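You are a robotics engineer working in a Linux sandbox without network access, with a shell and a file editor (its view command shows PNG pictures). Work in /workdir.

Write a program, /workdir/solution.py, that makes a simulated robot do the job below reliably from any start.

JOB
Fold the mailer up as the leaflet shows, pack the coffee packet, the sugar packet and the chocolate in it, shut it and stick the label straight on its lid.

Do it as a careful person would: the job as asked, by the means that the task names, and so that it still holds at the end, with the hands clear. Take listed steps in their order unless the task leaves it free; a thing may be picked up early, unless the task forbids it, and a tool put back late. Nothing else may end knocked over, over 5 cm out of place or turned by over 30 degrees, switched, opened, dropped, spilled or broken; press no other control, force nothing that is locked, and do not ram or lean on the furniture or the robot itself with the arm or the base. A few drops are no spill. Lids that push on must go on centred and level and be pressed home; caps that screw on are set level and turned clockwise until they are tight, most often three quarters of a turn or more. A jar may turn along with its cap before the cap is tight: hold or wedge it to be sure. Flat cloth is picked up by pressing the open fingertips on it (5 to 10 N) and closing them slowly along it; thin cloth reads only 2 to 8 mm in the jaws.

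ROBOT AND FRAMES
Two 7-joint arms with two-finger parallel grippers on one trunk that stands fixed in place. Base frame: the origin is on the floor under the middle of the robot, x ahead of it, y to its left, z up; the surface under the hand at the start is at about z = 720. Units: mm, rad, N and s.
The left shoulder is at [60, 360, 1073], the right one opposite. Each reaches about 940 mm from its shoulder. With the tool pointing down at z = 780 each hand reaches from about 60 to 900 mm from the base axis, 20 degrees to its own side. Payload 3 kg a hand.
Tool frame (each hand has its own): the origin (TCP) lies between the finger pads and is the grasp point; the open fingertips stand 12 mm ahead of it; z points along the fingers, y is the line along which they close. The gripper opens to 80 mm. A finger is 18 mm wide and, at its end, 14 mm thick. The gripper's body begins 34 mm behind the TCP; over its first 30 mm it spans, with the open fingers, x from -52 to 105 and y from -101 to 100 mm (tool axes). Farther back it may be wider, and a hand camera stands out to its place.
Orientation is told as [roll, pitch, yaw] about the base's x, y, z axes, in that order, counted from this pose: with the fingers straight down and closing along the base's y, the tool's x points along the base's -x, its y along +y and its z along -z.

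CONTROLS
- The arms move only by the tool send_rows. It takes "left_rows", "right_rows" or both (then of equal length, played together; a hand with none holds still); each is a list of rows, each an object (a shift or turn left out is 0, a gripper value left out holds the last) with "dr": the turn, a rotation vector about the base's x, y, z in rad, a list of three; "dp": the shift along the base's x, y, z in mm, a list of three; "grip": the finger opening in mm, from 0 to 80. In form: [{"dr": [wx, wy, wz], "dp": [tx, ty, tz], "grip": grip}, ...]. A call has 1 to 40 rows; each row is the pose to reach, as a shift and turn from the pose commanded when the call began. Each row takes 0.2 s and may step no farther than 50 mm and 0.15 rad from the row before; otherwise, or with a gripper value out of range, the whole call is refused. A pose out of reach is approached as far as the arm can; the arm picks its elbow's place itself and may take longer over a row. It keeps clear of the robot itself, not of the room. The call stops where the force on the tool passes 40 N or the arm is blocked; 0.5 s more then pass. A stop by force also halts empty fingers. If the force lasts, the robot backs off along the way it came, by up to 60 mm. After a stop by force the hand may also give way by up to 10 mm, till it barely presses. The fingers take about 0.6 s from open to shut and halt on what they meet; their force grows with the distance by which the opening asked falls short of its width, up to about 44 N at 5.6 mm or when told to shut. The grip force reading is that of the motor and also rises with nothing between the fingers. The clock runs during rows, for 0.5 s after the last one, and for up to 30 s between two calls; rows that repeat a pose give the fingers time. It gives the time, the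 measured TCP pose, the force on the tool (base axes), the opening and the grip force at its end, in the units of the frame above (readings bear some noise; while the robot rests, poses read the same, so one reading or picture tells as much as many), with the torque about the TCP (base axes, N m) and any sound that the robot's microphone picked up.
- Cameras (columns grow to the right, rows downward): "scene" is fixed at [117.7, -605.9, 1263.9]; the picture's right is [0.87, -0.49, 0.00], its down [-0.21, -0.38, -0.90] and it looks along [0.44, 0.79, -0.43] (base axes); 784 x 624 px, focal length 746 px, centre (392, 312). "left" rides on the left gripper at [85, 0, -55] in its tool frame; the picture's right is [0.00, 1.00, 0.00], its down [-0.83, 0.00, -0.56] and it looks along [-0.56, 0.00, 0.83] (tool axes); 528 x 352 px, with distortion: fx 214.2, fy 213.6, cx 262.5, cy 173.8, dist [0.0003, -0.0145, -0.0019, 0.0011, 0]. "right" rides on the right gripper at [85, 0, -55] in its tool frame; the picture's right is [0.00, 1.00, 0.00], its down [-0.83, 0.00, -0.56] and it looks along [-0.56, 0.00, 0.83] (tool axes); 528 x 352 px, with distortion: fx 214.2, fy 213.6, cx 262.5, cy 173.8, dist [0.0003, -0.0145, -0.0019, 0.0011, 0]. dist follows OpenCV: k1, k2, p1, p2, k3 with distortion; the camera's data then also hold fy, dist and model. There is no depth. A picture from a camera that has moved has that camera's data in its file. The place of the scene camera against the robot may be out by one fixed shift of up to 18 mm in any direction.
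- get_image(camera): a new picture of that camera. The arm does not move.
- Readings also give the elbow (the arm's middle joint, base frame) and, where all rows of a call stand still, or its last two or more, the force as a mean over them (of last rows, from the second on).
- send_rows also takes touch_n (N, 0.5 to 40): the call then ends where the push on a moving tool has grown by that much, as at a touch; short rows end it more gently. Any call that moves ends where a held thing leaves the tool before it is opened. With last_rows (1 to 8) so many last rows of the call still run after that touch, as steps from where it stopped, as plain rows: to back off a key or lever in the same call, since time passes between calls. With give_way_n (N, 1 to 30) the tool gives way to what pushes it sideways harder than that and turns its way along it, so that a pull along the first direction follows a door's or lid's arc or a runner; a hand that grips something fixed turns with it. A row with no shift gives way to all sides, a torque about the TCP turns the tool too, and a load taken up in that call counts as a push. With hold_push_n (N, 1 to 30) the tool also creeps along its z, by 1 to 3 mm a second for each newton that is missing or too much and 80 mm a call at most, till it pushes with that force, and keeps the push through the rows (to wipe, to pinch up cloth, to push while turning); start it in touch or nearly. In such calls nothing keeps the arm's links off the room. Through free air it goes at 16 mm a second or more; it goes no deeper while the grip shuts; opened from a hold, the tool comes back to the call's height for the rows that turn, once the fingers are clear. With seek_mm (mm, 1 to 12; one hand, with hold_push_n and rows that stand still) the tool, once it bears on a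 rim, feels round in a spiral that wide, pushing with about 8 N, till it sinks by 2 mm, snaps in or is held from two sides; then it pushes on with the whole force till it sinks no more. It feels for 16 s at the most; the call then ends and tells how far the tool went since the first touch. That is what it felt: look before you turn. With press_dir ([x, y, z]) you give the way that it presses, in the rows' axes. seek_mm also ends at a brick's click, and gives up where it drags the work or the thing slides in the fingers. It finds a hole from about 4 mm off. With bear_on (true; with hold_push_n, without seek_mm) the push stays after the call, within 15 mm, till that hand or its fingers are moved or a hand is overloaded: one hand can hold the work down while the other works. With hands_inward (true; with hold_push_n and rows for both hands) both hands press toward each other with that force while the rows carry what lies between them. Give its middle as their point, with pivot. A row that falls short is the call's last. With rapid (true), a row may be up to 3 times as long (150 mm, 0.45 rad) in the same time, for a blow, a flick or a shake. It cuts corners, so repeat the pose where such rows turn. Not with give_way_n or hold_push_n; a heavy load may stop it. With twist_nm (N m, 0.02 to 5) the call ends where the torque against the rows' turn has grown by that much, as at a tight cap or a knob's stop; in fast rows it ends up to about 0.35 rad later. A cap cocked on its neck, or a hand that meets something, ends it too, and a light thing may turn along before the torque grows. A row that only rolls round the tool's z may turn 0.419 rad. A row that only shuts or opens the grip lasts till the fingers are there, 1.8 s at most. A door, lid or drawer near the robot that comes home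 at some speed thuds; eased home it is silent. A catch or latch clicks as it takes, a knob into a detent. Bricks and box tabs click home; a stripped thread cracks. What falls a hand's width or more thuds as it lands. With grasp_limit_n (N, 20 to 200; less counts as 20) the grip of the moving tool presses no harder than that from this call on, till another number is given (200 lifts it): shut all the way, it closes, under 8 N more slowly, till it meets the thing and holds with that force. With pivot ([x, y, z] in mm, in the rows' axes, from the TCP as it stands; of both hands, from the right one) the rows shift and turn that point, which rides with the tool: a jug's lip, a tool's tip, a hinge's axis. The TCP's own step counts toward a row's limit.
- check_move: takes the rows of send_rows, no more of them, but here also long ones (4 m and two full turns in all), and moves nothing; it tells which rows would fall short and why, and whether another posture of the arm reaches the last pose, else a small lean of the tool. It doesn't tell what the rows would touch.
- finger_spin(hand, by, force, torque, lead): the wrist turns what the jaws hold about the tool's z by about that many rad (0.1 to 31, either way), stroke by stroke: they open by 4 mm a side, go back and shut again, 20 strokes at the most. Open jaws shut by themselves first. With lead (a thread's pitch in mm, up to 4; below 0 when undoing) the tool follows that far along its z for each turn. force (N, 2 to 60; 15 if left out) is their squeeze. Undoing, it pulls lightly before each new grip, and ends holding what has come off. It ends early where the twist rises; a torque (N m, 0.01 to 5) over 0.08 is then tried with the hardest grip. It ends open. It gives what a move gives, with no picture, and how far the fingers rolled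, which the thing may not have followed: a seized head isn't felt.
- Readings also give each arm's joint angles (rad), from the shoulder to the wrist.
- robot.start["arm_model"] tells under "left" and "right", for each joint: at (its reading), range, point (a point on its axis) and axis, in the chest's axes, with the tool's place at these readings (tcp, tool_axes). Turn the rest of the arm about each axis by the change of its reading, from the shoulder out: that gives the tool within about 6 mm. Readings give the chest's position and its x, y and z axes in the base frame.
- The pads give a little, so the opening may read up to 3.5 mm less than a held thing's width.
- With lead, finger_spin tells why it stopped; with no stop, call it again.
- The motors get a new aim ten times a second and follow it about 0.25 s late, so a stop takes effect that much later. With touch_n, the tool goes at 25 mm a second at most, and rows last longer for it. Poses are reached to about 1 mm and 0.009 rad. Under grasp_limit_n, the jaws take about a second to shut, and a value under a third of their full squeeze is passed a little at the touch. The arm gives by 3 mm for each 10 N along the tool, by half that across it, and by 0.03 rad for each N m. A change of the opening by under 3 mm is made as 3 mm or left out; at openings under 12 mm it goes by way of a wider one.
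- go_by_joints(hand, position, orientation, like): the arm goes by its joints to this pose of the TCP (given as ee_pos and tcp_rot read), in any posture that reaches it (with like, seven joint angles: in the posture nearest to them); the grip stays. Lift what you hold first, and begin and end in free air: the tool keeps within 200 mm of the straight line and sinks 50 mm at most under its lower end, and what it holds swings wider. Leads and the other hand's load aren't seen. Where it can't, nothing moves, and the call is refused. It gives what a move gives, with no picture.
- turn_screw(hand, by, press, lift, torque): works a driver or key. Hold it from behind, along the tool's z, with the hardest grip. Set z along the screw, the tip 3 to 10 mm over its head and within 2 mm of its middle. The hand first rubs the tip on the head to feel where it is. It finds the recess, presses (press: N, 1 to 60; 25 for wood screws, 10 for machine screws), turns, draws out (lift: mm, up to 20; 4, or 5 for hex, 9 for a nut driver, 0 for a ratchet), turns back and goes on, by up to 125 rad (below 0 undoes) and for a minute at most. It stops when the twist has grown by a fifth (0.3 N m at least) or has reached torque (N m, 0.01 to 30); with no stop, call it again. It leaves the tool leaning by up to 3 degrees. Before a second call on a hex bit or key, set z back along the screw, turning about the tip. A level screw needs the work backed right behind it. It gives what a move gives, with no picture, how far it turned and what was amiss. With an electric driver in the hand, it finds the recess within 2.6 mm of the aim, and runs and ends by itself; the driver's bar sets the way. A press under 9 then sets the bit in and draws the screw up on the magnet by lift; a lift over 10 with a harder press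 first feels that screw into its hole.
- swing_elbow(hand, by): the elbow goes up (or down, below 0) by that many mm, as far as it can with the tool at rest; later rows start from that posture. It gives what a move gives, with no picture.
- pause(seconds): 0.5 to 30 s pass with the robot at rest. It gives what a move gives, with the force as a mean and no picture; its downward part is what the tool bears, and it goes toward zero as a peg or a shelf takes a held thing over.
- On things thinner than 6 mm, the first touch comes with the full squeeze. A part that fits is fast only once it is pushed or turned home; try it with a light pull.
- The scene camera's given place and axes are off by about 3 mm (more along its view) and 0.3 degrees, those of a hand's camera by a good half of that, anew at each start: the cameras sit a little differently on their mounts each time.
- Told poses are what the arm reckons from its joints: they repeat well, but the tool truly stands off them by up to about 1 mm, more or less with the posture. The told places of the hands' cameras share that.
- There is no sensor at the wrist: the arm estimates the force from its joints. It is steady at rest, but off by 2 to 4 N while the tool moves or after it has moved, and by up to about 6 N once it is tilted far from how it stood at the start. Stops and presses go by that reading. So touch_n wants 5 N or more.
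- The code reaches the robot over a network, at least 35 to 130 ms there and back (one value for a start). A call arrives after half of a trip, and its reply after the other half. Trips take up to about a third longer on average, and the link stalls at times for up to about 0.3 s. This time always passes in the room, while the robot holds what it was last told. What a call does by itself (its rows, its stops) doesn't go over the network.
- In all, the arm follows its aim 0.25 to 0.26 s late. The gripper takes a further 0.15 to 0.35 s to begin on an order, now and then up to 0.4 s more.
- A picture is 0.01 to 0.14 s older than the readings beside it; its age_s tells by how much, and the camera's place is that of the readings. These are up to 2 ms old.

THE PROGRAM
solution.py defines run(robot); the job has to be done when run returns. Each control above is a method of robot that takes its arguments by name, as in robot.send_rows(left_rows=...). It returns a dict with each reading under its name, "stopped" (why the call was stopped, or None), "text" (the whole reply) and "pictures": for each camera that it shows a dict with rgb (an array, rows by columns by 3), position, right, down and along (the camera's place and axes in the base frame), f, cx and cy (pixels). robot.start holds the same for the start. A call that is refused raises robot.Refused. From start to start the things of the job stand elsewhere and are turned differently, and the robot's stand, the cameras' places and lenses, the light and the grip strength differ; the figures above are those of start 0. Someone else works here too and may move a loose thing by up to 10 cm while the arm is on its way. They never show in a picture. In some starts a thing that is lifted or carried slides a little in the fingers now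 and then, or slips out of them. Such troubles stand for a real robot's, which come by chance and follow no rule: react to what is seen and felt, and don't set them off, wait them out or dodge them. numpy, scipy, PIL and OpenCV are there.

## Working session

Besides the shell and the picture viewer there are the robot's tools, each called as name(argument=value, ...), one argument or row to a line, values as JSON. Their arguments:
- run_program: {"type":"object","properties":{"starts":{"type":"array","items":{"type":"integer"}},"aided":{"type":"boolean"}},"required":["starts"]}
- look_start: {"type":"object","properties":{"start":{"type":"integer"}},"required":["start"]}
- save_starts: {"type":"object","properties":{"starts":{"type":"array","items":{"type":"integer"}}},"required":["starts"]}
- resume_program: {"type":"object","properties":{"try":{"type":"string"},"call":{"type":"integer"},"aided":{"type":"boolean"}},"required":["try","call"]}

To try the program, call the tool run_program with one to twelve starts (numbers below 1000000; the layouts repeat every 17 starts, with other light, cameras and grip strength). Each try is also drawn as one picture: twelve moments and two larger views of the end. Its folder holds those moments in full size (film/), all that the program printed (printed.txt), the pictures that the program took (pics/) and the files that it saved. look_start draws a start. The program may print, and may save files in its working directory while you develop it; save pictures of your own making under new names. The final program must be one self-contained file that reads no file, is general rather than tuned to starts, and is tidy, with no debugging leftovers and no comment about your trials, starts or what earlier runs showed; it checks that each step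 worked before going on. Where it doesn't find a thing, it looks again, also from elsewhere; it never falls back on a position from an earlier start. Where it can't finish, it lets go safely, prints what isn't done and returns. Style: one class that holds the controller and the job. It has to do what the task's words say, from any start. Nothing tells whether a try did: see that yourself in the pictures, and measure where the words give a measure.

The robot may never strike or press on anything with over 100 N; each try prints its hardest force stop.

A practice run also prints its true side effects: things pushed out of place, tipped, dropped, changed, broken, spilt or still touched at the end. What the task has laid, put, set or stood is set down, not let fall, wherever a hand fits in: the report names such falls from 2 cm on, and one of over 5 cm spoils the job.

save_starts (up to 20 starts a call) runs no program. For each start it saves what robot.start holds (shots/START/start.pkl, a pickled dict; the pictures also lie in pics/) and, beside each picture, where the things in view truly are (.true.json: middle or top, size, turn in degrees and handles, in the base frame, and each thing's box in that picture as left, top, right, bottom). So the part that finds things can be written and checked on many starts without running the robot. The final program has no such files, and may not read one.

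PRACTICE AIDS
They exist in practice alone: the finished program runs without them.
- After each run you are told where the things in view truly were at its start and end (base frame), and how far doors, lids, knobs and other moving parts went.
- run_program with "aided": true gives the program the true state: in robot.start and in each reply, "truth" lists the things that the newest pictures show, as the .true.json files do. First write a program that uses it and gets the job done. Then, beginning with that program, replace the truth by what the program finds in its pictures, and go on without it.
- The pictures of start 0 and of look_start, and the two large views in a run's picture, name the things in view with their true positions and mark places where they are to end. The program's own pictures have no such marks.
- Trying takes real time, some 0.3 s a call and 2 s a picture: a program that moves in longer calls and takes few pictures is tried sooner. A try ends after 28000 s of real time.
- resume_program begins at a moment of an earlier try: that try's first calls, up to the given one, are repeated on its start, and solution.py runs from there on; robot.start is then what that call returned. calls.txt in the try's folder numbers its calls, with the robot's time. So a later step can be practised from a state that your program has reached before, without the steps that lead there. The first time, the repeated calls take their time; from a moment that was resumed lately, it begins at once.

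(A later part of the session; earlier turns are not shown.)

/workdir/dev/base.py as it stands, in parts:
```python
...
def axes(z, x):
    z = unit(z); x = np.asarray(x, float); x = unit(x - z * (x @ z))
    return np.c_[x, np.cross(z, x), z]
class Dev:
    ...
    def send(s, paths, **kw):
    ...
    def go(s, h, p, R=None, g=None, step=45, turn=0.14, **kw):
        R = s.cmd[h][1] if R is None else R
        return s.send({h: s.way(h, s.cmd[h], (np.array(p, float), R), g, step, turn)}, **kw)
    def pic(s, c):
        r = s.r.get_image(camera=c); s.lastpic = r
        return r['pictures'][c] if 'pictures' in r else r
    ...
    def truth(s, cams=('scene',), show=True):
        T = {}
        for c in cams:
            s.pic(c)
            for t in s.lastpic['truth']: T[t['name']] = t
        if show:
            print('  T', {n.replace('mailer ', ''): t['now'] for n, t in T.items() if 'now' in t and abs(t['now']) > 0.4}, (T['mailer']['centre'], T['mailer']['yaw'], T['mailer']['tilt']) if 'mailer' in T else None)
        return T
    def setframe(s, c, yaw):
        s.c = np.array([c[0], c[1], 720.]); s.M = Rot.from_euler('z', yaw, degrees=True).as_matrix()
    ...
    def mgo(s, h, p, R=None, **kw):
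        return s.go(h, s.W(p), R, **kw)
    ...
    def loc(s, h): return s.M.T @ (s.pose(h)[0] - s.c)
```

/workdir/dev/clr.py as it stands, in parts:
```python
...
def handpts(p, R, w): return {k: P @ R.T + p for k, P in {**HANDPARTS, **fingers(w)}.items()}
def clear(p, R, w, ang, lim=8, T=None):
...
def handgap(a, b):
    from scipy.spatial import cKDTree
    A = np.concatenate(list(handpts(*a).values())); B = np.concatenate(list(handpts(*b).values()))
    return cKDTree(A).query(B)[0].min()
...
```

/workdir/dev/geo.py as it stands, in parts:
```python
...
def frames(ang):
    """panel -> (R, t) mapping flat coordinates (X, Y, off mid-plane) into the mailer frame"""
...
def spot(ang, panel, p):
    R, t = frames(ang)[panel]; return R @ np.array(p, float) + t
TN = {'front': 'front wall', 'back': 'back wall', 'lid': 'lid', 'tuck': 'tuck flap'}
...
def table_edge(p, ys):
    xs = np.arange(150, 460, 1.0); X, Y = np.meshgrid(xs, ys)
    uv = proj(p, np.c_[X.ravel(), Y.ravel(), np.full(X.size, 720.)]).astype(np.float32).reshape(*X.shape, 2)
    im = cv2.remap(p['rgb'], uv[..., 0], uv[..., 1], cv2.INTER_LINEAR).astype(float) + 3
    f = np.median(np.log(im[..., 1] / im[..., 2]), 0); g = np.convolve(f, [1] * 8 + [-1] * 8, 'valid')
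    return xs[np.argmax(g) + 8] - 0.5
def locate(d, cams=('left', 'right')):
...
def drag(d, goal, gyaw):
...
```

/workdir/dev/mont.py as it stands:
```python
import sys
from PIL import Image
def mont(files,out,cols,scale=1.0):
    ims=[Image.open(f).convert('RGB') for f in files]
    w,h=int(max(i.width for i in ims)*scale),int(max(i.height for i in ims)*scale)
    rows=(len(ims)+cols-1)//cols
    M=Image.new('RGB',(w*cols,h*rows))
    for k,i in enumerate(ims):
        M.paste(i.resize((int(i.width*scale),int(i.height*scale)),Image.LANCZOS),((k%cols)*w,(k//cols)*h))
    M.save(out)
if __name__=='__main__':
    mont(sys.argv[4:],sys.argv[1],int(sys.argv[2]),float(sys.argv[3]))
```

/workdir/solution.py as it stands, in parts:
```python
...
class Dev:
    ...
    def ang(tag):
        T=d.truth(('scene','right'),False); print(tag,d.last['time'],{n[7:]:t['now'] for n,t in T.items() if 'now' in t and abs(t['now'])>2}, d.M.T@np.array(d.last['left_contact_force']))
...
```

resume_program(
  try="029_start7",
  call=56,
  aided=true,
)

```text
start 7: the program ran to its end; ended at 124 s after 26 calls; force stops 0; side effects: parcel right inner is still touched; picture: runs/031_start7/film.png
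truly, at the start (base frame, mm): mailer middle [485.0, -36.0, 721.0], turned -91.0 degrees; coffee packet middle [521.0, 327.0, 738.0], turned -94.0 degrees; mailer inside top [489.0, -36.0, 723.0], turned -91.0 degrees; sugar packet middle [608.0, 315.0, 737.0], turned -99.0 degrees; chocolate middle [695.0, 304.0, 736.0], turned -95.0 degrees; label middle [667.0, -465.0, 795.0], turned -89.0 degrees; order board middle [615.0, 315.0, 735.0], turned -97.0 degrees; mailer right outer wall middle [482.0, -181.0, 721.0], turned to 0.0 degrees (shut 90.0, open 0.0); mailer left inner wall middle [490.0, 188.0, 721.0], turned to 0.0 degrees (shut 90.0, open 0.0); mailer right wall top middle [481.0, -221.0, 721.0], turned to 0.0 degrees (shut 90.0, open 0.0); mailer right back ear middle [587.0, -175.0, 721.0], turned to 0.0 degrees (shut 90.0, open 0.0); mailer left wall top middle [490.0, 149.0, 721.0], turned to 0.0 degrees (shut 90.0, open 0.0); mailer right inner wall middle [480.0, -260.0, 721.0], turned to 0.0 degrees (shut 90.0, open 0.0); mailer right front ear middle [378.0, -170.0, 721.0], turned to -0.0 degrees (shut 90.0, open 0.0); mailer back wall middle [591.0, -38.0, 721.0], turned to -0.0 degrees (shut 90.0, open 0.0); mailer left outer wall middle [489.0, 109.0, 721.0], turned to 0.0 degrees (shut 90.0, open 0.0)
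truly, at the end (base frame, mm): mailer middle [431.0, -43.0, 722.0], turned -93.0 degrees; coffee packet middle [521.0, 327.0, 738.0], turned -94.0 degrees; mailer inside top [435.0, -43.0, 723.0], turned -93.0 degrees; sugar packet middle [608.0, 315.0, 737.0], turned -99.0 degrees; label middle [667.0, -465.0, 795.0], turned -89.0 degrees; mailer right inner wall middle [418.0, -266.0, 721.0], turned to 0.2 degrees (shut 90.0, open 0.0); mailer right wall top middle [421.0, -227.0, 721.0], turned to -0.2 degrees (shut 90.0, open 0.0); mailer right outer wall middle [423.0, -187.0, 722.0], turned to -0.0 degrees (shut 90.0, open 0.0); mailer right back ear middle [496.0, -183.0, 757.0], turned to -9.2 degrees (shut 90.0, open 0.0); mailer left back ear middle [512.0, 89.0, 757.0], turned to -9.2 degrees (shut 90.0, open 0.0); mailer left lid wing middle [462.0, 79.0, 849.0], turned to 16.9 degrees (shut 90.0, open 0.0); mailer lid middle [462.0, -44.0, 852.0], turned to 29.2 degrees (shut 90.0, open 0.0); mailer back wall middle [499.0, -47.0, 758.0], turned to 92.4 degrees (shut 90.0, open 0.0); mailer right lid wing middle [454.0, -169.0, 853.0], turned to 0.0 degrees (shut 90.0, open 0.0); mailer right front ear middle [319.0, -173.0, 722.0], turned to 1.3 degrees (shut 90.0, open 0.0); mailer left outer wall middle [440.0, 102.0, 722.0], turned to 0.0 degrees (shut 90.0, open 0.0)
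truly, parts that move: mailer right outer wall turns from 90 (shut) to 0 (open) degrees: 0 at the start, 0 to 0.4 on the way, -0 at the end; mailer left inner wall turns from 90 (shut) to 0 (open) degrees: 0 at the start, 0 to 0 on the way, 0 at the end; mailer right wall top turns from 90 (shut) to 0 (open) degrees: 0 at the start, -0.2 to 0 on the way, -0.2 at the end; mailer right back ear turns from 90 (shut) to 0 (open) degrees: 0 at the start, -21.6 to 0.1 on the way, -9.2 at the end; mailer left wall top turns from 90 (shut) to 0 (open) degrees: 0 at the start, 0 to 0 on the way, 0 at the end; mailer right inner wall turns from 90 (shut) to 0 (open) degrees: 0 at the start, 0 to 0.3 on the way, 0.2 at the end; mailer right front ear turns from 90 (shut) to 0 (open) degrees: -0 at the start, -0 to 1.3 on the way, 1.3 at the end; mailer back wall turns from 90 (shut) to 0 (open) degrees: -0 at the start, -0 to 144.8 on the way, 92.4 at the end
in 75.1 {'left lid wing': 22.4, 'lid': 2.8, 'back wall': 82.5} [-2.   2.3  2.9]
120 79.9 {'left lid wing': 22.3, 'lid': 4.4, 'back wall': 121.7} [-2.1  3.6  0.6]
140 82.7 {'left lid wing': 22.3, 'lid': 12.0, 'right back ear': -3.2, 'left back ear': -3.2, 'back wall': 137.6} [0.2 4.1 3.4]
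155 85.0 {'left lid wing': 22.3, 'lid': 34.4, 'right back ear': -12.9, 'left back ear': -12.9, 'back wall': 142.6} [-1.4  5.9  4.6]
165 86.9 {'left lid wing': 11.9, 'lid': 49.7, 'right back ear': -18.6, 'left back ear': -18.6, 'back wall': 144.8} [-0.6  5.   6.7]
172 88.8 {'left lid wing': 11.2, 'lid': 49.8, 'right back ear': -21.5, 'tuck flap': -2.3, 'left back ear': -21.5} [-2.6 -5.2 10.5]
held 119.5 {'left lid wing': 11.1, 'lid': 49.8, 'right back ear': -21.3, 'tuck flap': -2.8, 'left back ear': -21.3} [-2.7 -4.5 11.4]
rest 123.3 {'right back ear': -9.2, 'left back ear': -9.2, 'left lid wing': 16.9, 'lid': 29.2, 'back wall': 92.4} [-0.4  1.7  0.7]
```

```bash
cd /workdir; cat >> dev/geo.py <<'E'
PIV = {'front': ((0, -69), (-1, 0)), 'back': ((0, 69), (1, 0)), 'outerL': ((-108.3, 0), (0, 1)), 'outerR': ((108.3, 0), (0, -1))}
def see(d, cams=('scene', 'left', 'right'), tag='', keep=False):
    """aided: full pose and angles"""
    T = d.truth(cams, False); A = []; B = []
    for k, (p, ax) in PIV.items():
        t = T.get('mailer ' + TN[k])
        if t:
            for s in (-40, 40): A.append(np.array([*p, 1.5]) + s * np.array([*ax, 0])); B.append(np.array(t['pivot']) + s * np.array(t['axis']))
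    if 'mailer' in T: A.append([0, 0, 1.5]); B.append(T['mailer']['centre'])
    d.ang = {**getattr(d, 'ang', {}), **{k: T['mailer ' + n]['now'] for k, n in TN.items() if 'mailer ' + n in T}}
    if len(A) >= 3:
        A = np.array(A, float); B = np.array(B, float)
        Q = Rot.align_vectors(B - B.mean(0), A - A.mean(0))[0].as_matrix(); t = B.mean(0) - Q @ A.mean(0)
        d.full = (Q, t); e = Rot.from_matrix(Q).as_euler('xyz', degrees=True)
        if not keep: d.yaw = e[2]; d.setframe(t, e[2])
        print(tag, 't%.0f' % d.last['time'], t, e, ' '.join('%s%s%.0f' % (k, '=' if 'mailer ' + TN[k] in T else '~', v) for k, v in d.ang.items() if abs(v) > 1.5))
    else: print(tag, 'no pose', d.ang)
    return T
def force(d, h): return d.M.T @ np.array(d.last[h + '_contact_force'])
def press(d, h, p, R, g=None, n=20):
    d.mgo(h, [p[0], p[1], 90], R, g=g); d.mgo(h, [p[0], p[1], 26]); d.mgo(h, [p[0], p[1], 10], step=2, touch_n=10)
    d.send({h: [(*d.cmd[h], None)] * 5}, hold_push_n=n, bear_on=True, press_dir=[0, 0, -1])
def wait(d, s): d.last = d.r.pause(seconds=s)
E
cat > dev/s1.py <<'E'
def under(d,th,p,X,Y,w,lid):
    a={'back':th,'lid':lid,'wingL':w}
    c=spot(a,'wingL' if X<-97 else 'lid',[X,Y,-1.5]); Q=frames(a)['lid'][0]; P=np.radians(p)
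    R=Q@axes([np.cos(P),0,-np.sin(P)],[0,0,1])
    return d.W(c-R@[9,0,12]),d.M@R,0
def wingpose(d,th):
    K=[20,35,50,65,80,140]
    return under(d,th,np.interp(th,K,[20,10,0,-27,-40,-40]),np.interp(th,K,[-124,-120,-118,-100,-85,-85]),np.interp(th,K,[220,220,220,220,210,185]),np.interp(th,K,[18,14,12,8,8,8]),np.interp(th,K,[9,12,10,7,5,8]))
def step1(d):
    locate(d,('scene',))
    d.go('left',[480,d.c[1]+200,950],axes([0,0,-1],[0,1,0])); d.go('right',[400,d.c[1]-200,950],axes([0,0,-1],[0,-1,0]))
    edge=table_edge(d.pic('right'),np.arange(-270,-200,5.)+d.c[1]); print('edge',edge)
    drag(d,(edge+141.5-50,d.c[1]),-90)
    Ye=edge-d.c[0]
    d.mgo('left',[-260,200,200],d.WR([0.8,0,-.6],[0,-1,0]))
    p,R,_=wingpose(d,20); d.go('left',p+d.M@[-70,0,90],R,0)
    RH=d.WR([0,0,-1],[0,-1,0])
    d.mgo('right',[0,-138,130],RH,g=80); d.mgo('right',[0,-138,26]); d.mgo('right',[0,-138,15-0.5*(129+Ye)],step=3)
    see(d,tag='seesaw',keep=True)
    d.go('left',p+d.M@[-60,0,10]); d.go('left',p,step=15)
    d.mgo('right',[0,-138,30],step=3); d.mgo('right',[0,-138,90]); see(d,tag='let go',keep=True)
    press(d,'right',[225,20],d.WR([0,0,-1],[1,0,0]),80); see(d,tag='held')
def step2(d):
    a=20
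    for b in (35,50,65,80,120,140):
        d.send({'left':[wingpose(d,t) for t in np.linspace(a,b,int((b-a)/5)+1)]}); a=b; see(d,tag=b,keep=True); print(force(d,'left'))
    wait(d,20)
    d.send({'left':[wingpose(d,t) for t in np.linspace(140,72,12)]})
    p,R=d.cmd['left']; d.go('left',p+d.M@[-120,15,60]); see(d,tag='rest')
E
cat > dev/e1.py <<'E'
def run(robot):
    d = Dev(robot); step1(d); step2(d)
E
cat > dev/mk.sh <<'E'
#!/bin/bash
cd /workdir; cat dev/base.py dev/geo.py dev/clr.py dev/s[0-9].py dev/e1.py > solution.py; python -c "import ast;ast.parse(open('solution.py').read())"
E
dev/mk.sh; cat > dev/lib.py <<'E'
import glob
for _f in ['/workdir/dev/%s.py'%n for n in ('base','geo','clr')]+sorted(glob.glob('/workdir/dev/s[0-9].py')): exec(open(_f).read())
class _D:
    M=np.eye(3); c=np.zeros(3)
    def W(s,p): return np.array(p,float)
    def WR(s,z,x): return axes(z,x)
D=_D()
E
cat > dev/t3.py <<'E'
exec(open('/workdir/dev/lib.py').read())
for t in (20,28,35,42,50,57,65,72,80,120,140): print(t,clear(*wingpose(D,t),{'back':t,'lid':np.interp(t,[20,35,50,65,80,140],[9,12,10,7,5,8]),'wingL':np.interp(t,[20,35,50,65],[18,14,12,8])},12), handpts(*wingpose(D,t))['link'][:,2].min())
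E
python dev/t3.py
```

```text
20 body/table:1 body/bearL:2.6 body/wingL:9.6 f+/wingL:-1 f-/wingL:-1 55.814987007137006
28 body/table:3.2 body/bearL:-1 body/wingL:7.4 f+/wingL:0.2 f-/wingL:0.2 61.233938648462136
35 body/table:6.6 body/bearL:-0.8 body/wingL:6.1 f+/wingL:0.2 f-/wingL:0.2 62.12739919505392
42 body/table:11.4 body/bearL:-1 body/wingL:5.1 f+/wingL:0.2 f-/wingL:0.2 63.35926675042299
50 body/bearL:-1.1 body/wingL:5.1 f+/wingL:0.2 f-/wingL:0.2 66.0176217226351
57 body/bearL:-1.4 body/wingL:1.2 f+/lid:10.8 f+/wingL:0.1 f-/lid:10.8 f-/wingL:0.1 49.72552519567063
65 body/bearL:1 body/wingL:7.5 f+/lid:1.9 f+/wingL:0 f-/lid:1.9 f-/wingL:0 44.741606811210744
72 body/bearL:6.5 f+/lid:0.1 f+/wingL:2 f-/lid:0.1 f-/wingL:2 53.94084735129094
80 f+/lid:0 f+/wingL:7.4 f-/lid:0 f-/wingL:7.4 69.09306052388953
120 f+/lid:0 f+/wingL:7.4 f-/lid:0 f-/wingL:7.4 115.10586097976658
140 f+/lid:0 f+/wingL:7.4 f-/lid:0 f-/wingL:7.4 104.70843402730058
```

```bash
cd /workdir; sed -i 's/\[-124,-120,-118,-100,-85,-85\]/[-126,-123,-121,-104,-85,-85]/; s/\[220,220,220,220,210,185\]/[236,236,236,232,212,185]/; s/\[20,10,0,-27,-40,-40\]/[20,10,-2,-30,-40,-40]/' dev/s1.py; python dev/t3.py; dev/mk.sh
```

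```text
20 body/table:9.3 body/bearL:10.1 body/wingL:11.5 f+/wingL:-0.9 f-/wingL:-0.9 64.11248563732102
28 body/bearL:8.4 body/wingL:10 f+/wingL:0.2 f-/wingL:0.2 71.75730301015062
35 body/bearL:7.2 body/wingL:9 f+/wingL:0.2 f-/wingL:0.2 74.3240294291472
42 body/bearL:6.6 body/wingL:8.2 f+/wingL:0.2 f-/wingL:0.2 74.83628808089313
50 body/bearL:6.1 body/wingL:8.1 f+/wingL:0.1 f-/wingL:0.1 75.36429069802368
57 body/bearL:1.6 body/wingL:4 f+/wingL:0.1 f-/wingL:0.1 58.20272217341032
65 body/bearL:3.5 body/wingL:10.2 f+/lid:5 f+/wingL:0 f-/lid:5 f-/wingL:0 52.579583049485976
72 body/bearL:7.8 f+/lid:0.1 f+/wingL:0.9 f-/lid:0.1 f-/wingL:0.9 59.84238178434312
80 f+/lid:0 f+/wingL:7.4 f-/lid:0 f-/wingL:7.4 71.08544992007302
120 f+/lid:0 f+/wingL:7.4 f-/lid:0 f-/wingL:7.4 115.63828465313144
140 f+/lid:0 f+/wingL:7.4 f-/lid:0 f-/wingL:7.4 104.70843402730058
```

run_program(
  starts=[7],
  aided=true,
)

```text
start 7: the program ran to its end; ended at 86 s after 72 calls; force stops 0; side effects: parcel right inner is still touched; picture: runs/032_start7/film.png
truly, at the start (base frame, mm): mailer middle [485.0, -36.0, 721.0], turned -91.0 degrees; coffee packet middle [521.0, 327.0, 738.0], turned -94.0 degrees; mailer inside top [489.0, -36.0, 723.0], turned -91.0 degrees; sugar packet middle [608.0, 315.0, 737.0], turned -99.0 degrees; chocolate middle [695.0, 304.0, 736.0], turned -95.0 degrees; label middle [667.0, -465.0, 795.0], turned -89.0 degrees; order board middle [615.0, 315.0, 735.0], turned -97.0 degrees; mailer right outer wall middle [482.0, -181.0, 721.0], turned to 0.0 degrees (shut 90.0, open 0.0); mailer left inner wall middle [490.0, 188.0, 721.0], turned to 0.0 degrees (shut 90.0, open 0.0); mailer right wall top middle [481.0, -221.0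, 721.0], turned to 0.0 degrees (shut 90.0, open 0.0); mailer right back ear middle [587.0, -175.0, 721.0], turned to 0.0 degrees (shut 90.0, open 0.0); mailer left wall top middle [490.0, 149.0, 721.0], turned to 0.0 degrees (shut 90.0, open 0.0); mailer right inner wall middle [480.0, -260.0, 721.0], turned to 0.0 degrees (shut 90.0, open 0.0); mailer right front ear middle [378.0, -170.0, 721.0], turned to -0.0 degrees (shut 90.0, open 0.0); mailer back wall middle [591.0, -38.0, 721.0], turned to -0.0 degrees (shut 90.0, open 0.0); mailer left outer wall middle [489.0, 109.0, 721.0], turned to 0.0 degrees (shut 90.0, open 0.0)
truly, at the end (base frame, mm): mailer middle [398.0, -35.0, 722.0], turned -83.0 degrees; coffee packet middle [521.0, 327.0, 738.0], turned -94.0 degrees; mailer inside top [402.0, -35.0, 723.0], turned -83.0 degrees; sugar packet middle [608.0, 315.0, 737.0], turned -99.0 degrees; label middle [667.0, -465.0, 795.0], turned -89.0 degrees; mailer right inner wall middle [426.0, -258.0, 721.0], turned to 0.2 degrees (shut 90.0, open 0.0); mailer right wall top middle [421.0, -219.0, 721.0], turned to -0.1 degrees (shut 90.0, open 0.0); mailer right outer wall middle [416.0, -179.0, 722.0], turned to -0.0 degrees (shut 90.0, open 0.0); mailer right back ear middle [518.0, -158.0, 722.0], turned to 1.3 degrees (shut 90.0, open 0.0); mailer right front ear middle [311.0, -184.0, 722.0], turned to 1.3 degrees (shut 90.0, open 0.0); mailer left back ear middle [486.0, 98.0, 749.0], turned to 59.4 degrees (shut 90.0, open 0.0); mailer right lid wing middle [622.0, -133.0, 722.0], turned to 1.0 degrees (shut 90.0, open 0.0); mailer left lid wing middle [591.0, 115.0, 722.0], turned to 1.0 degrees (shut 90.0, open 0.0); mailer back wall middle [502.0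, -22.0, 722.0], turned to 0.0 degrees (shut 90.0, open 0.0); order board middle [615.0, 315.0, 735.0], turned -97.0 degrees; mailer front wall middle [293.0, -49.0, 721.0], turned to -1.2 degrees (shut 90.0, open 0.0)
truly, parts that move: mailer right outer wall turns from 90 (shut) to 0 (open) degrees: 0 at the start, 0 to 6.7 on the way, -0 at the end; mailer left inner wall turns from 90 (shut) to 0 (open) degrees: 0 at the start, 0 to 0.4 on the way, 0.4 at the end; mailer right wall top turns from 90 (shut) to 0 (open) degrees: 0 at the start, -0.1 to 9 on the way, -0.1 at the end; mailer right back ear turns from 90 (shut) to 0 (open) degrees: 0 at the start, 0 to 2.2 on the way, 1.3 at the end; mailer left wall top turns from 90 (shut) to 0 (open) degrees: 0 at the start, 0 to 0.5 on the way, 0.5 at the end; mailer right inner wall turns from 90 (shut) to 0 (open) degrees: 0 at the start, 0 to 9.1 on the way, 0.2 at the end; mailer right front ear turns from 90 (shut) to 0 (open) degrees: -0 at the start, -0 to 4 on the way, 1.3 at the end; mailer back wall turns from 90 (shut) to 0 (open) degrees: -0 at the start, -1.6 to 4.7 on the way, 0 at the end
  at [485.3 -36.1] -91.4 z 721.0 tilt 0 {}
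edge 340.5
  at [426.  -36.3] -89.5 z 722.0 tilt 0 {}
  at [433.  -36.3] -90.0 z 722.0 tilt 0 {}
seesaw t35 [418.6 -36.  764.6] [ 28.3   0.  -90. ] front=-5
let go t42 [425.1 -36.9 747.3] [ 14.3   2.5 -89.3] fearR=3 wingL=2
held t49 [419.1 -39.9 759.5] [  0.   14.4 -87.9] back=3 fearR=2 bearR=2 outerR=5 topR=5 innerR=5 wingL=4
35 t50 [419.  -45.4 779.6] [ -0.   21.1 -87.7] back=3 fearR=2 outerR=6 topR=8 innerR=8 wingL=4 lid=2
[-0.7  1.9 -0.6]
50 t52 [419.  -48.9 789. ] [ -0.1  24.8 -87.8] back=2 fearR=2 bearR=2 outerR=7 topR=9 innerR=9 wingL=4 lid=2
[-1.8  2.   1.4]
65 t54 [417.7 -37.3 744.9] [ -0.1   9.3 -87.7] back=2 fearR=3 bearR=2 outerR=4 topR=3 innerR=3 outerL=-2 bearL=29
[-3.8  3.1  2. ]
80 t56 [412.  -35.1 724.5] [  0.    2.1 -86.3] back=5 fearR=2 bearR=2 outerR=2 outerL=-2 bearL=92
[-4.   4.8  1.1]
120 t59 [397.6 -35.4 720.5] [  0.    0.  -82.8] bearL=106
[-0.7  1.9  0.4]
140 t61 [397.6 -35.4 720.5] [  0.    0.  -82.8] bearL=103
[-2.5  1.7  0.7]
rest t86 [397.6 -35.4 720.5] [  0.    0.  -82.8] bearL=59
```

```bash
cd /workdir; python - <<'E'
s=open('dev/s1.py').read()
s=s.replace("""    press(d,'right',[225,20],d.WR([0,0,-1],[1,0,0]),80); see(d,tag='held')
""","""    press(d,'right',[0,0],d.WR([0,np.sin(.3),-np.cos(.3)],[0,-1,0]),80); see(d,tag='held')
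""")
s=s[:s.index('def step2')]+'''def arc(d,a,b): d.send({'left':[wingpose(d,t) for t in np.linspace(a,b,int(abs(b-a)/5)+1)]})
def step2(d):
    a=20
    for b in (35,50,65,80,100):
        arc(d,a,b); a=b; see(d,tag=b,keep=True)
    wait(d,10); arc(d,100,45); see(d,tag='rest',keep=True)
    d.mgo('right',[0,-20,90]); press(d,'right',[225,20],d.WR([0,0,-1],[1,0,0]),80); see(d,tag='held')
    arc(d,45,140); see(d,tag=140,keep=True)
    wait(d,20)
    arc(d,140,72)
    p,R=d.cmd['left']; d.go('left',p+d.M@[-120,15,60]); see(d,tag='rest')
'''
open('dev/s1.py','w').write(s)
E
dev/mk.sh
```

```text
(no output)
```

run_program(
  starts=[7],
  aided=true,
)

```text
start 7: the program ran to its end; ended at 110 s after 85 calls; force stops 1, the hardest at 40 N; side effects: parcel right dust is still touched; parcel right roll is still touched; parcel right inner is still touched; picture: runs/033_start7/film.png
truly, at the start (base frame, mm): mailer middle [485.0, -36.0, 721.0], turned -91.0 degrees; coffee packet middle [521.0, 327.0, 738.0], turned -94.0 degrees; mailer inside top [489.0, -36.0, 723.0], turned -91.0 degrees; sugar packet middle [608.0, 315.0, 737.0], turned -99.0 degrees; chocolate middle [695.0, 304.0, 736.0], turned -95.0 degrees; label middle [667.0, -465.0, 795.0], turned -89.0 degrees; order board middle [615.0, 315.0, 735.0], turned -97.0 degrees; mailer right outer wall middle [482.0, -181.0, 721.0], turned to 0.0 degrees (shut 90.0, open 0.0); mailer left inner wall middle [490.0, 188.0, 721.0], turned to 0.0 degrees (shut 90.0, open 0.0); mailer right wall top middle [481.0, -221.0, 721.0], turned to 0.0 degrees (shut 90.0, open 0.0); mailer right back ear middle [587.0, -175.0, 721.0], turned to 0.0 degrees (shut 90.0, open 0.0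); mailer left wall top middle [490.0, 149.0, 721.0], turned to 0.0 degrees (shut 90.0, open 0.0); mailer right inner wall middle [480.0, -260.0, 721.0], turned to 0.0 degrees (shut 90.0, open 0.0); mailer right front ear middle [378.0, -170.0, 721.0], turned to -0.0 degrees (shut 90.0, open 0.0); mailer back wall middle [591.0, -38.0, 721.0], turned to -0.0 degrees (shut 90.0, open 0.0); mailer left outer wall middle [489.0, 109.0, 721.0], turned to 0.0 degrees (shut 90.0, open 0.0)
truly, at the end (base frame, mm): mailer middle [386.0, -68.0, 722.0], turned -78.0 degrees; coffee packet middle [521.0, 327.0, 738.0], turned -94.0 degrees; sugar packet middle [608.0, 315.0, 737.0], turned -99.0 degrees; label middle [667.0, -465.0, 795.0], turned -89.0 degrees; mailer right wall top middle [424.0, -249.0, 721.0], turned to -0.1 degrees (shut 90.0, open 0.0); mailer right inner wall middle [433.0, -288.0, 721.0], turned to 0.2 degrees (shut 90.0, open 0.0); mailer right outer wall middle [416.0, -210.0, 722.0], turned to -0.0 degrees (shut 90.0, open 0.0); mailer right back ear middle [465.0, -191.0, 752.0], turned to -1.0 degrees (shut 90.0, open 0.0); mailer right lid wing middle [402.0, -193.0, 839.0], turned to 2.4 degrees (shut 90.0, open 0.0); mailer right front ear middle [312.0, -223.0, 722.0], turned to 0.9 degrees (shut 90.0, open 0.0); mailer left lid wing middle [349.0, 51.0, 837.0], turned to 6.9 degrees (shut 90.0, open 0.0); mailer back wall middle [435.0, -58.0, 753.0], turned to 121.0 degrees (shut 90.0, open 0.0); mailer left back ear middle [408.0, 75.0, 752.0], turned to -1.0 degrees (shut 90.0, open 0.0); mailer lid middle [378.0, -70.0, 838.0], turned to 5.3 degrees (shut 90.0, open 0.0); mailer front wall middle [283.0, -90.0, 722.0], turned to 0.1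 degrees (shut 90.0, open 0.0); mailer left inner wall middle [340.0, 151.0, 722.0], turned to 0.1 degrees (shut 90.0, open 0.0)
truly, parts that move: mailer right outer wall turns from 90 (shut) to 0 (open) degrees: 0 at the start, 0 to 0.3 on the way, -0 at the end; mailer left inner wall turns from 90 (shut) to 0 (open) degrees: 0 at the start, 0 to 0.1 on the way, 0.1 at the end; mailer right wall top turns from 90 (shut) to 0 (open) degrees: 0 at the start, -0.2 to 0.1 on the way, -0.1 at the end; mailer right back ear turns from 90 (shut) to 0 (open) degrees: 0 at the start, -5.5 to 0.1 on the way, -1 at the end; mailer left wall top turns from 90 (shut) to 0 (open) degrees: 0 at the start, 0 to 0.2 on the way, 0.2 at the end; mailer right inner wall turns from 90 (shut) to 0 (open) degrees: 0 at the start, 0 to 0.2 on the way, 0.2 at the end; mailer right front ear turns from 90 (shut) to 0 (open) degrees: -0 at the start, -0 to 2.7 on the way, 0.9 at the end; mailer back wall turns from 90 (shut) to 0 (open) degrees: -0 at the start, -1.2 to 138.2 on the way, 121 at the end
  at [485.3 -36.1] -91.4 z 721.0 tilt 0 {}
edge 340.5
  at [426.  -36.3] -89.5 z 722.0 tilt 0 {}
  at [433. -36.] -90.0 z 722.0 tilt 0 {}
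seesaw t35 [417.2 -35.9 765.1] [ 29.1  -0.2 -89.8] front=-5
let go t42 [424.1 -36.7 746.5] [ 14.3   2.6 -89.1] fearR=3 wingL=2
held t47 [421.  -38.6 719.5] [  0.    0.  -90.5] back=17 wingL=18 lid=8
35 t49 [421.  -38.6 719.5] [  0.    0.  -90.5] back=34 wingL=14 lid=11
50 t51 [421.  -38.6 719.5] [  0.    0.  -90.5] back=48 wingL=13 lid=10
65 t53 [421.  -38.6 719.5] [  0.    0.  -90.5] back=63 wingL=9 lid=9
STOP stopped in row 4 (right hand): the force on the tool passed its limit at 40 N (the re
80 t54 [419.2 -41.  721.5] [  0.9  -0.  -89.1] back=67 wingL=7 lid=6
100 t56 [390.2 -65.8 719.5] [  0.    0.  -79.1] back=75 wingL=7 lid=14
rest t70 [389.4 -66.4 719.5] [  0.    0.  -78.6] back=37 wingL=7 lid=3
held t79 [387.4 -68.7 720.5] [  0.    0.  -78.6] back=37 wingL=7 lid=3
140 t85 [386.4 -68.6 720.2] [  0.2  -0.2 -77.9] back=137 bearR=-2 bearL=-2 wingL=7 lid=12
rest t110 [386.4 -68.3 720.5] [  0.    0.  -77.9] back=121 wingR=2 wingL=7 lid=5
```

```bash
cd /workdir; sed -i 's/def press(d, h, p, R, g=None, n=20)/def press(d, h, p, R, g=None, n=14)/' dev/geo.py; sed -i "s/see(d,tag='rest',keep=True)/see(d,tag='rest')/; s/\[225,20\]/[238,10]/" dev/s1.py; dev/mk.sh; grep -n "" runs/033_start7/calls.txt | sed -n 28,50p | awk '{printf "%s %s %s; ",$1,$2,$4}'
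```

```text
28:28 35.2 get_image; 29:29 36.2 send_rows; 30:30 37.8 send_rows; 31:31 40.7 send_rows; 32:32 41.7 send_rows; 33:33 41.7 get_image; 34:34 41.8 get_image; 35:35 41.9 get_image; 36:36 43.2 send_rows; 37:37 44.2 send_rows; 38:38 45.9 send_rows; 39:39 47.4 send_rows; 40:40 47.5 get_image; 41:41 47.5 get_image; 42:42 47.6 get_image; 43:43 49.1 send_rows; 44:44 49.1 get_image; 45:45 49.2 get_image; 46:46 49.2 get_image; 47:47 50.6 send_rows; 48:48 50.7 get_image; 49:49 50.7 get_image; 50:50 50.8 get_image; 
```

run_program(
  starts=[7],
  aided=true,
)

```text
start 7: the program ran to its end; ended at 112 s after 85 calls; force stops 1, the hardest at 40 N; side effects: parcel right inner is still touched; picture: runs/034_start7/film.png
truly, at the start (base frame, mm): mailer middle [485.0, -36.0, 721.0], turned -91.0 degrees; coffee packet middle [521.0, 327.0, 738.0], turned -94.0 degrees; mailer inside top [489.0, -36.0, 723.0], turned -91.0 degrees; sugar packet middle [608.0, 315.0, 737.0], turned -99.0 degrees; chocolate middle [695.0, 304.0, 736.0], turned -95.0 degrees; label middle [667.0, -465.0, 795.0], turned -89.0 degrees; order board middle [615.0, 315.0, 735.0], turned -97.0 degrees; mailer right outer wall middle [482.0, -181.0, 721.0], turned to 0.0 degrees (shut 90.0, open 0.0); mailer left inner wall middle [490.0, 188.0, 721.0], turned to 0.0 degrees (shut 90.0, open 0.0); mailer right wall top middle [481.0, -221.0, 721.0], turned to 0.0 degrees (shut 90.0, open 0.0); mailer right back ear middle [587.0, -175.0, 721.0], turned to 0.0 degrees (shut 90.0, open 0.0); mailer left wall top middle [490.0, 149.0, 721.0], turned to 0.0 degrees (shut 90.0, open 0.0); mailer right inner wall middle [480.0, -260.0, 721.0], turned to 0.0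 degrees (shut 90.0, open 0.0); mailer right front ear middle [378.0, -170.0, 721.0], turned to -0.0 degrees (shut 90.0, open 0.0); mailer back wall middle [591.0, -38.0, 721.0], turned to -0.0 degrees (shut 90.0, open 0.0); mailer left outer wall middle [489.0, 109.0, 721.0], turned to 0.0 degrees (shut 90.0, open 0.0)
truly, at the end (base frame, mm): mailer middle [385.0, -66.0, 722.0], turned -78.0 degrees; mailer inside top [389.0, -66.0, 723.0], turned -78.0 degrees; label middle [667.0, -465.0, 795.0], turned -89.0 degrees; mailer right inner wall middle [432.0, -286.0, 721.0], turned to 0.1 degrees (shut 90.0, open 0.0); mailer right wall top middle [424.0, -247.0, 721.0], turned to -0.1 degrees (shut 90.0, open 0.0); mailer right outer wall middle [415.0, -208.0, 722.0], turned to 0.0 degrees (shut 90.0, open 0.0); mailer right back ear middle [488.0, -184.0, 756.0], turned to -1.1 degrees (shut 90.0, open 0.0); mailer left lid wing middle [444.0, 74.0, 862.0], turned to 6.9 degrees (shut 90.0, open 0.0); mailer right front ear middle [311.0, -221.0, 722.0], turned to 0.9 degrees (shut 90.0, open 0.0); mailer left back ear middle [431.0, 83.0, 756.0], turned to -1.1 degrees (shut 90.0, open 0.0); mailer tuck flap middle [485.0, -45.0, 960.0], turned to -0.0 degrees (shut 90.0, open 0.0); mailer lid middle [473.0, -47.0, 860.0], turned to 4.1 degrees (shut 90.0, open 0.0); mailer back wall middle [459.0, -50.0, 758.0], turned to 79.2 degrees (shut 90.0, open 0.0); mailer left inner wall middle [338.0, 153.0, 722.0], turned to -0.0 degrees (shut 90.0, open 0.0); mailer left wall top middle [346.0, 114.0, 722.0], turned to 0.1 degrees (shut 90.0, open 0.0); mailer left outer wall middle [355.0, 75.0, 722.0], turned to -0.0 degrees (shut 90.0, open 0.0)
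truly, parts that move: mailer right outer wall turns from 90 (shut) to 0 (open) degrees: 0 at the start, 0 to 0.1 on the way, 0 at the end; mailer left inner wall turns from 90 (shut) to 0 (open) degrees: 0 at the start, 0 to 0 on the way, -0 at the end; mailer right wall top turns from 90 (shut) to 0 (open) degrees: 0 at the start, -0.1 to 0.1 on the way, -0.1 at the end; mailer right back ear turns from 90 (shut) to 0 (open) degrees: 0 at the start, -5.2 to 0.1 on the way, -1.1 at the end; mailer left wall top turns from 90 (shut) to 0 (open) degrees: 0 at the start, 0 to 0.2 on the way, 0.1 at the end; mailer right inner wall turns from 90 (shut) to 0 (open) degrees: 0 at the start, 0 to 0.1 on the way, 0.1 at the end; mailer right front ear turns from 90 (shut) to 0 (open) degrees: -0 at the start, -0 to 2.7 on the way, 0.9 at the end; mailer back wall turns from 90 (shut) to 0 (open) degrees: -0 at the start, -1.2 to 138 on the way, 79.2 at the end
  at [485.3 -36.1] -91.4 z 721.0 tilt 0 {}
edge 340.5
  at [426.  -36.3] -89.5 z 722.0 tilt 0 {}
  at [433. -36.] -90.0 z 722.0 tilt 0 {}
seesaw t35 [417.2 -35.9 765.1] [ 29.1  -0.2 -89.8] front=-5
let go t42 [424.1 -36.7 746.5] [ 14.3   2.6 -89.1] fearR=3 wingL=2
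held t47 [421.  -37.6 719.5] [  0.    0.  -90.5] back=17 wingL=18 lid=9
35 t49 [421.  -37.6 719.5] [  0.    0.  -90.5] back=34 wingL=14 lid=11
50 t50 [421.  -37.6 719.5] [  0.    0.  -90.5] back=48 wingL=13 lid=11
65 t53 [421.  -37.6 719.5] [  0.    0.  -90.5] back=63 wingL=9 lid=9
STOP stopped in row 4 (right hand): the force on the tool passed its limit at 40 N (the re
80 t54 [411.  -44.6 720.5] [  0.8   0.  -87.9] back=68 wingL=7 lid=6
100 t56 [388.8 -63.  719.5] [  0.    0.  -80.1] back=75 wingL=7 lid=15
rest t70 [389.  -63.8 720.3] [ -0.3   0.  -78.7] back=37 wingL=7 lid=4
held t80 [386.5 -65.9 720.2] [ -0.4  -0.1 -78.5] back=36 wingL=7 lid=3
140 t85 [384.6 -66.4 720.2] [  0.2  -0.2 -78. ] back=137 bearR=-2 bearL=-2 wingL=7 lid=13
rest t111 [384.9 -66.2 720.4] [ -0.4  -0.  -77.8] back=79 wingL=7 lid=4
```

```bash
cd /workdir; ls runs/034_start7/pics/*scene.png | xargs -n1 basename | tr '\n' ' '; F=($(ls runs/034_start7/pics/*scene.png)); python dev/mont.py view/a.png 2 0.9 ${F[6]} ${F[7]}; cat > dev/t3.py <<'E'
exec(open('/workdir/dev/lib.py').read())
R=axes([0,np.sin(.3),-np.cos(.3)],[0,-1,0]); H=(np.array([0,0,16.]),R,80)
for t in (50,57,65,72,80,100): print(t,handgap(wingpose(D,t),H), clear(*H,{'back':t,'lid':9},10))
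E
python dev/t3.py
```

```text
000_scene.png 001_scene.png 032_scene.png 040_scene.png 048_scene.png 052_scene.png 056_scene.png 060_scene.png 064_scene.png 068_scene.png 074_scene.png 083_scene.png 088_scene.png 095_scene.png 50 95.87538057389553 f+/table:1.7 f+/base:-1.3 f-/table:1.7 f-/base:-1.3
57 95.85524791325054 f+/table:1.7 f+/base:-1.3 f-/table:1.7 f-/base:-1.3
65 95.43503511874037 f+/table:1.7 f+/base:-1.3 f-/table:1.7 f-/base:-1.3
72 87.67421750912607 f+/table:1.7 f+/base:-1.3 f-/table:1.7 f-/base:-1.3
80 80.14966825193324 f+/table:1.7 f+/base:-1.3 f-/table:1.7 f-/base:-1.3
100 41.3168680986257 link/lid:9.1 link/tuck:7.1 f+/table:1.7 f+/base:-1.3 f-/table:1.7 f-/base:-1.3
```

View /workdir/view/a.png

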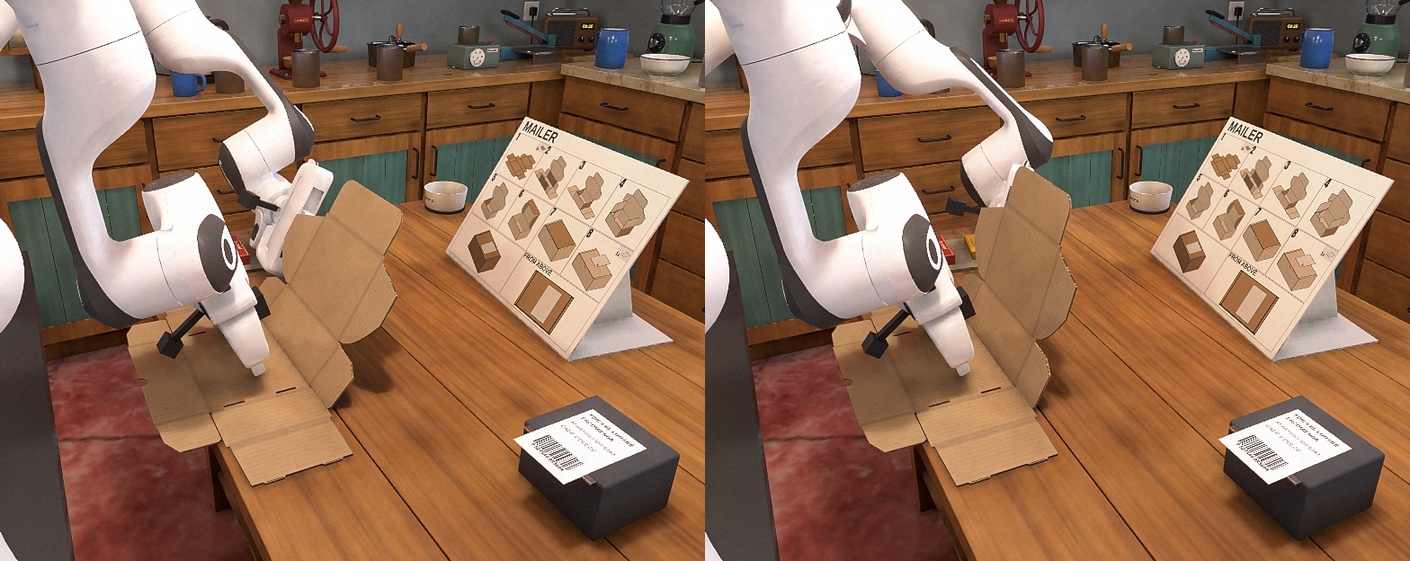

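```bash
cd /workdir; cat > dev/e1.py <<'E'
def run(robot):
    d = Dev(robot); see(d)
    print(d.last['text'][:900])
    a=20
    for b in range(25,101,5):
        arc(d,a,b); a=b; print(b,d.last['time'],force(d,'right'),d.loc('right'),d.last['right_joint angles'])
E
dev/mk.sh
```

```text
(no output)
```

resume_program(
  try="034_start7",
  call=39,
  aided=true,
)

```text
start 7: the program ran to its end; ended at 64 s after 19 calls; force stops 0; side effects: parcel is still touched; parcel lid is still touched; picture: runs/035_start7/film.png
truly, at the start (base frame, mm): mailer middle [485.0, -36.0, 721.0], turned -91.0 degrees; coffee packet middle [521.0, 327.0, 738.0], turned -94.0 degrees; mailer inside top [489.0, -36.0, 723.0], turned -91.0 degrees; sugar packet middle [608.0, 315.0, 737.0], turned -99.0 degrees; chocolate middle [695.0, 304.0, 736.0], turned -95.0 degrees; label middle [667.0, -465.0, 795.0], turned -89.0 degrees; order board middle [615.0, 315.0, 735.0], turned -97.0 degrees; mailer right outer wall middle [482.0, -181.0, 721.0], turned to 0.0 degrees (shut 90.0, open 0.0); mailer left inner wall middle [490.0, 188.0, 721.0], turned to 0.0 degrees (shut 90.0, open 0.0); mailer right wall top middle [481.0, -221.0, 721.0], turned to 0.0 degrees (shut 90.0, open 0.0); mailer right back ear middle [587.0, -175.0, 721.0], turned to 0.0 degrees (shut 90.0, open 0.0); mailer left wall top middle [490.0, 149.0, 721.0], turned to 0.0 degrees (shut 90.0, open 0.0); mailer right inner wall middle [480.0, -260.0, 721.0], turned to 0.0 degrees (shut 90.0, open 0.0); mailer right front ear middle [378.0, -170.0, 721.0], turned to -0.0 degrees (shut 90.0, open 0.0); mailer back wall middle [591.0, -38.0, 721.0], turned to -0.0 degrees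 (shut 90.0, open 0.0); mailer left outer wall middle [489.0, 109.0, 721.0], turned to 0.0 degrees (shut 90.0, open 0.0)
truly, at the end (base frame, mm): mailer middle [421.0, -39.0, 721.0], turned -91.0 degrees; mailer inside top [425.0, -39.0, 723.0], turned -91.0 degrees; sugar packet middle [608.0, 315.0, 737.0], turned -99.0 degrees; chocolate middle [695.0, 304.0, 736.0], turned -95.0 degrees; label middle [667.0, -465.0, 795.0], turned -89.0 degrees; mailer left lid wing middle [457.0, 85.0, 858.0], turned to 7.0 degrees (shut 90.0, open 0.0); mailer back wall middle [483.0, -40.0, 758.0], turned to 100.1 degrees (shut 90.0, open 0.0); mailer lid middle [458.0, -39.0, 858.0], turned to 6.0 degrees (shut 90.0, open 0.0); mailer left back ear middle [486.0, 97.0, 756.0], turned to 0.0 degrees (shut 90.0, open 0.0); mailer front wall middle [315.0, -37.0, 722.0], turned to 1.1 degrees (shut 90.0, open 0.0); mailer tuck flap middle [430.0, -39.0, 955.0], turned to -0.0 degrees (shut 90.0, open 0.0); mailer left outer wall middle [423.0, 106.0, 722.0], turned to 0.0 degrees (shut 90.0, open 0.0); mailer right back ear middle [481.0, -176.0, 756.0], turned to 0.1 degrees (shut 90.0, open 0.0); mailer right outer wall middle [418.0, -184.0, 722.0], turned to 0.1 degrees (shut 90.0, open 0.0); mailer left wall top middle [424.0, 146.0, 722.0], turned to 0.1 degrees (shut 90.0, open 0.0); mailer right lid wing middle [456.0, -164.0, 859.0], turned to 0.0 degrees (shut 90.0, open 0.0)
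truly, parts that move: mailer right outer wall turns from 90 (shut) to 0 (open) degrees: 0 at the start, 0 to 0.1 on the way, 0.1 at the end; mailer left inner wall turns from 90 (shut) to 0 (open) degrees: 0 at the start, 0 to 0 on the way, 0 at the end; mailer right wall top turns from 90 (shut) to 0 (open) degrees: 0 at the start, 0 to 0.1 on the way, 0.1 at the end; mailer right back ear turns from 90 (shut) to 0 (open) degrees: 0 at the start, 0 to 0.1 on the way, 0.1 at the end; mailer left wall top turns from 90 (shut) to 0 (open) degrees: 0 at the start, 0 to 0.2 on the way, 0.1 at the end; mailer right inner wall turns from 90 (shut) to 0 (open) degrees: 0 at the start, 0 to 0 on the way, 0 at the end; mailer right front ear turns from 90 (shut) to 0 (open) degrees: -0 at the start, -0 to 2.7 on the way, 2.7 at the end; mailer back wall turns from 90 (shut) to 0 (open) degrees: -0 at the start, -1.2 to 100.1 on the way, 100.1 at the end
 t47 [421.  -37.6 719.5] [  0.    0.  -90.5] back=17 lid=9 wingL=18
time: 47.3
left_ee_pos: [652.5, 104.3, 789.8]
left_tcp_rot: [-1.024, 0.967, 0.642]
left_contact_force: [1.5, 2.2, -1.3]
left_mean force: [1.79, 2.31, -1.34]
left_wrist_torque: [0.14, -0.01, -0.36]
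left_gripper_width: 0.0
left_gripper_force: 25.6
left_joint angles: [-0.161, 0.853, 0.374, 1.869, 1.564, 0.934, -0.073]
left_elbow: [350.1, 376.0, 1223.2]
right_ee_pos: [434.0, -36.6, 737.3]
right_tcp_rot: [0.0, -0.295, -0.002]
right_contact_force: [0.0, -3.2, 12.4]
right_mean force: [-0.5, -3.05, 12.13]
right_still pressing with: 14
right_wrist_torque: [-0.01, 0.14, 0.27]
right_gripper_width: 79.4
right_gripper_force: 0.1
right_joint angles: [1.159, 0.623, -0.433, 2.438, -0.403, -0.084, 1.23]
right_elbow: [190.1, -148.9, 1286.2]
right joints allow a turn about the tool's z of: [2.269, -5.585]
chest position: [0.0, -0.2, 1072.8]
chest axes: [[1.0, 0.0, 0.0001], [0.0, 1.0, 0.0], [-0.0001, 0.0, 1
25 48.6 [ 4.5 -1.1 16. ] [-1.1 13.  17.2] [1.159, 0.623, -0.433, 2.438, -0.403, -0.084, 1.23]
30 49.5 [ 3.7 -0.1 14.5] [-1.1 13.  17.2] [1.159, 0.623, -0.433, 2.438, -0.403, -0.084, 1.23]
35 50.5 [ 4.2  0.  14.7] [-1.2 12.9 17.2] [1.159, 0.623, -0.433, 2.438, -0.403, -0.084, 1.23]
40 51.5 [ 3.8 -0.5 15.1] [-1.2 12.9 17.2] [1.159, 0.623, -0.433, 2.438, -0.403, -0.084, 1.23]
45 52.4 [ 3.8  0.1 13.9] [-1.2 12.9 17.2] [1.159, 0.623, -0.433, 2.438, -0.403, -0.084, 1.23]
50 53.4 [ 3.6 -0.6 15. ] [-1.2 12.9 17.2] [1.159, 0.623, -0.433, 2.438, -0.403, -0.084, 1.23]
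55 54.5 [ 4.1 -1.5 16.5] [-1.2 12.9 17.2] [1.159, 0.623, -0.433, 2.438, -0.403, -0.084, 1.23]
60 55.7 [ 3.2 -3.8 15.6] [-1.2 13.  17.2] [1.155, 0.621, -0.431, 2.438, -0.403, -0.084, 1.229]
65 57.0 [ 3.  -0.4 12.2] [-1.2 12.9 17.3] [1.159, 0.623, -0.433, 2.438, -0.401, -0.084, 1.229]
70 58.0 [ 2.2 -2.5 14.3] [-1.2 13.  17.2] [1.155, 0.621, -0.431, 2.438, -0.401, -0.084, 1.229]
75 58.9 [ 3.4 -3.1 14.9] [-1.  13.  17.3] [1.154, 0.621, -0.429, 2.438, -0.401, -0.082, 1.229]
80 59.9 [ 2.2 -0.8 14.4] [-1.  12.9 17.2] [1.157, 0.623, -0.433, 2.438, -0.4, -0.084, 1.229]
85 60.8 [ 2.8 -0.3 14.5] [-1.  12.9 17.2] [1.157, 0.621, -0.433, 2.438, -0.4, -0.084, 1.229]
90 61.8 [ 2.6 -0.4 14.5] [-1.  12.9 17.2] [1.157, 0.623, -0.433, 2.438, -0.4, -0.084, 1.229]
95 62.8 [ 2.9 -0.8 14.7] [-1.  12.9 17.2] [1.157, 0.623, -0.433, 2.438, -0.4, -0.084, 1.229]
100 63.7 [ 2.8 -0.7 14.8] [-1.  12.9 17.2] [1.157, 0.623, -0.433, 2.438, -0.4, -0.084, 1.229]
```

```bash
cd /workdir; cat > dev/e1.py <<'E'
def run(robot):
    d = Dev(robot); see(d)
    a=20
    for b in (35,50,55,60,65,80):
        arc(d,a,b); a=b; print(b,d.last['time'],force(d,'right'),d.last['left_joint angles'],d.last['left_elbow'],d.last['chest position'])
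    print(d.last['stopped'])
E
dev/mk.sh
```

```text
(no output)
```

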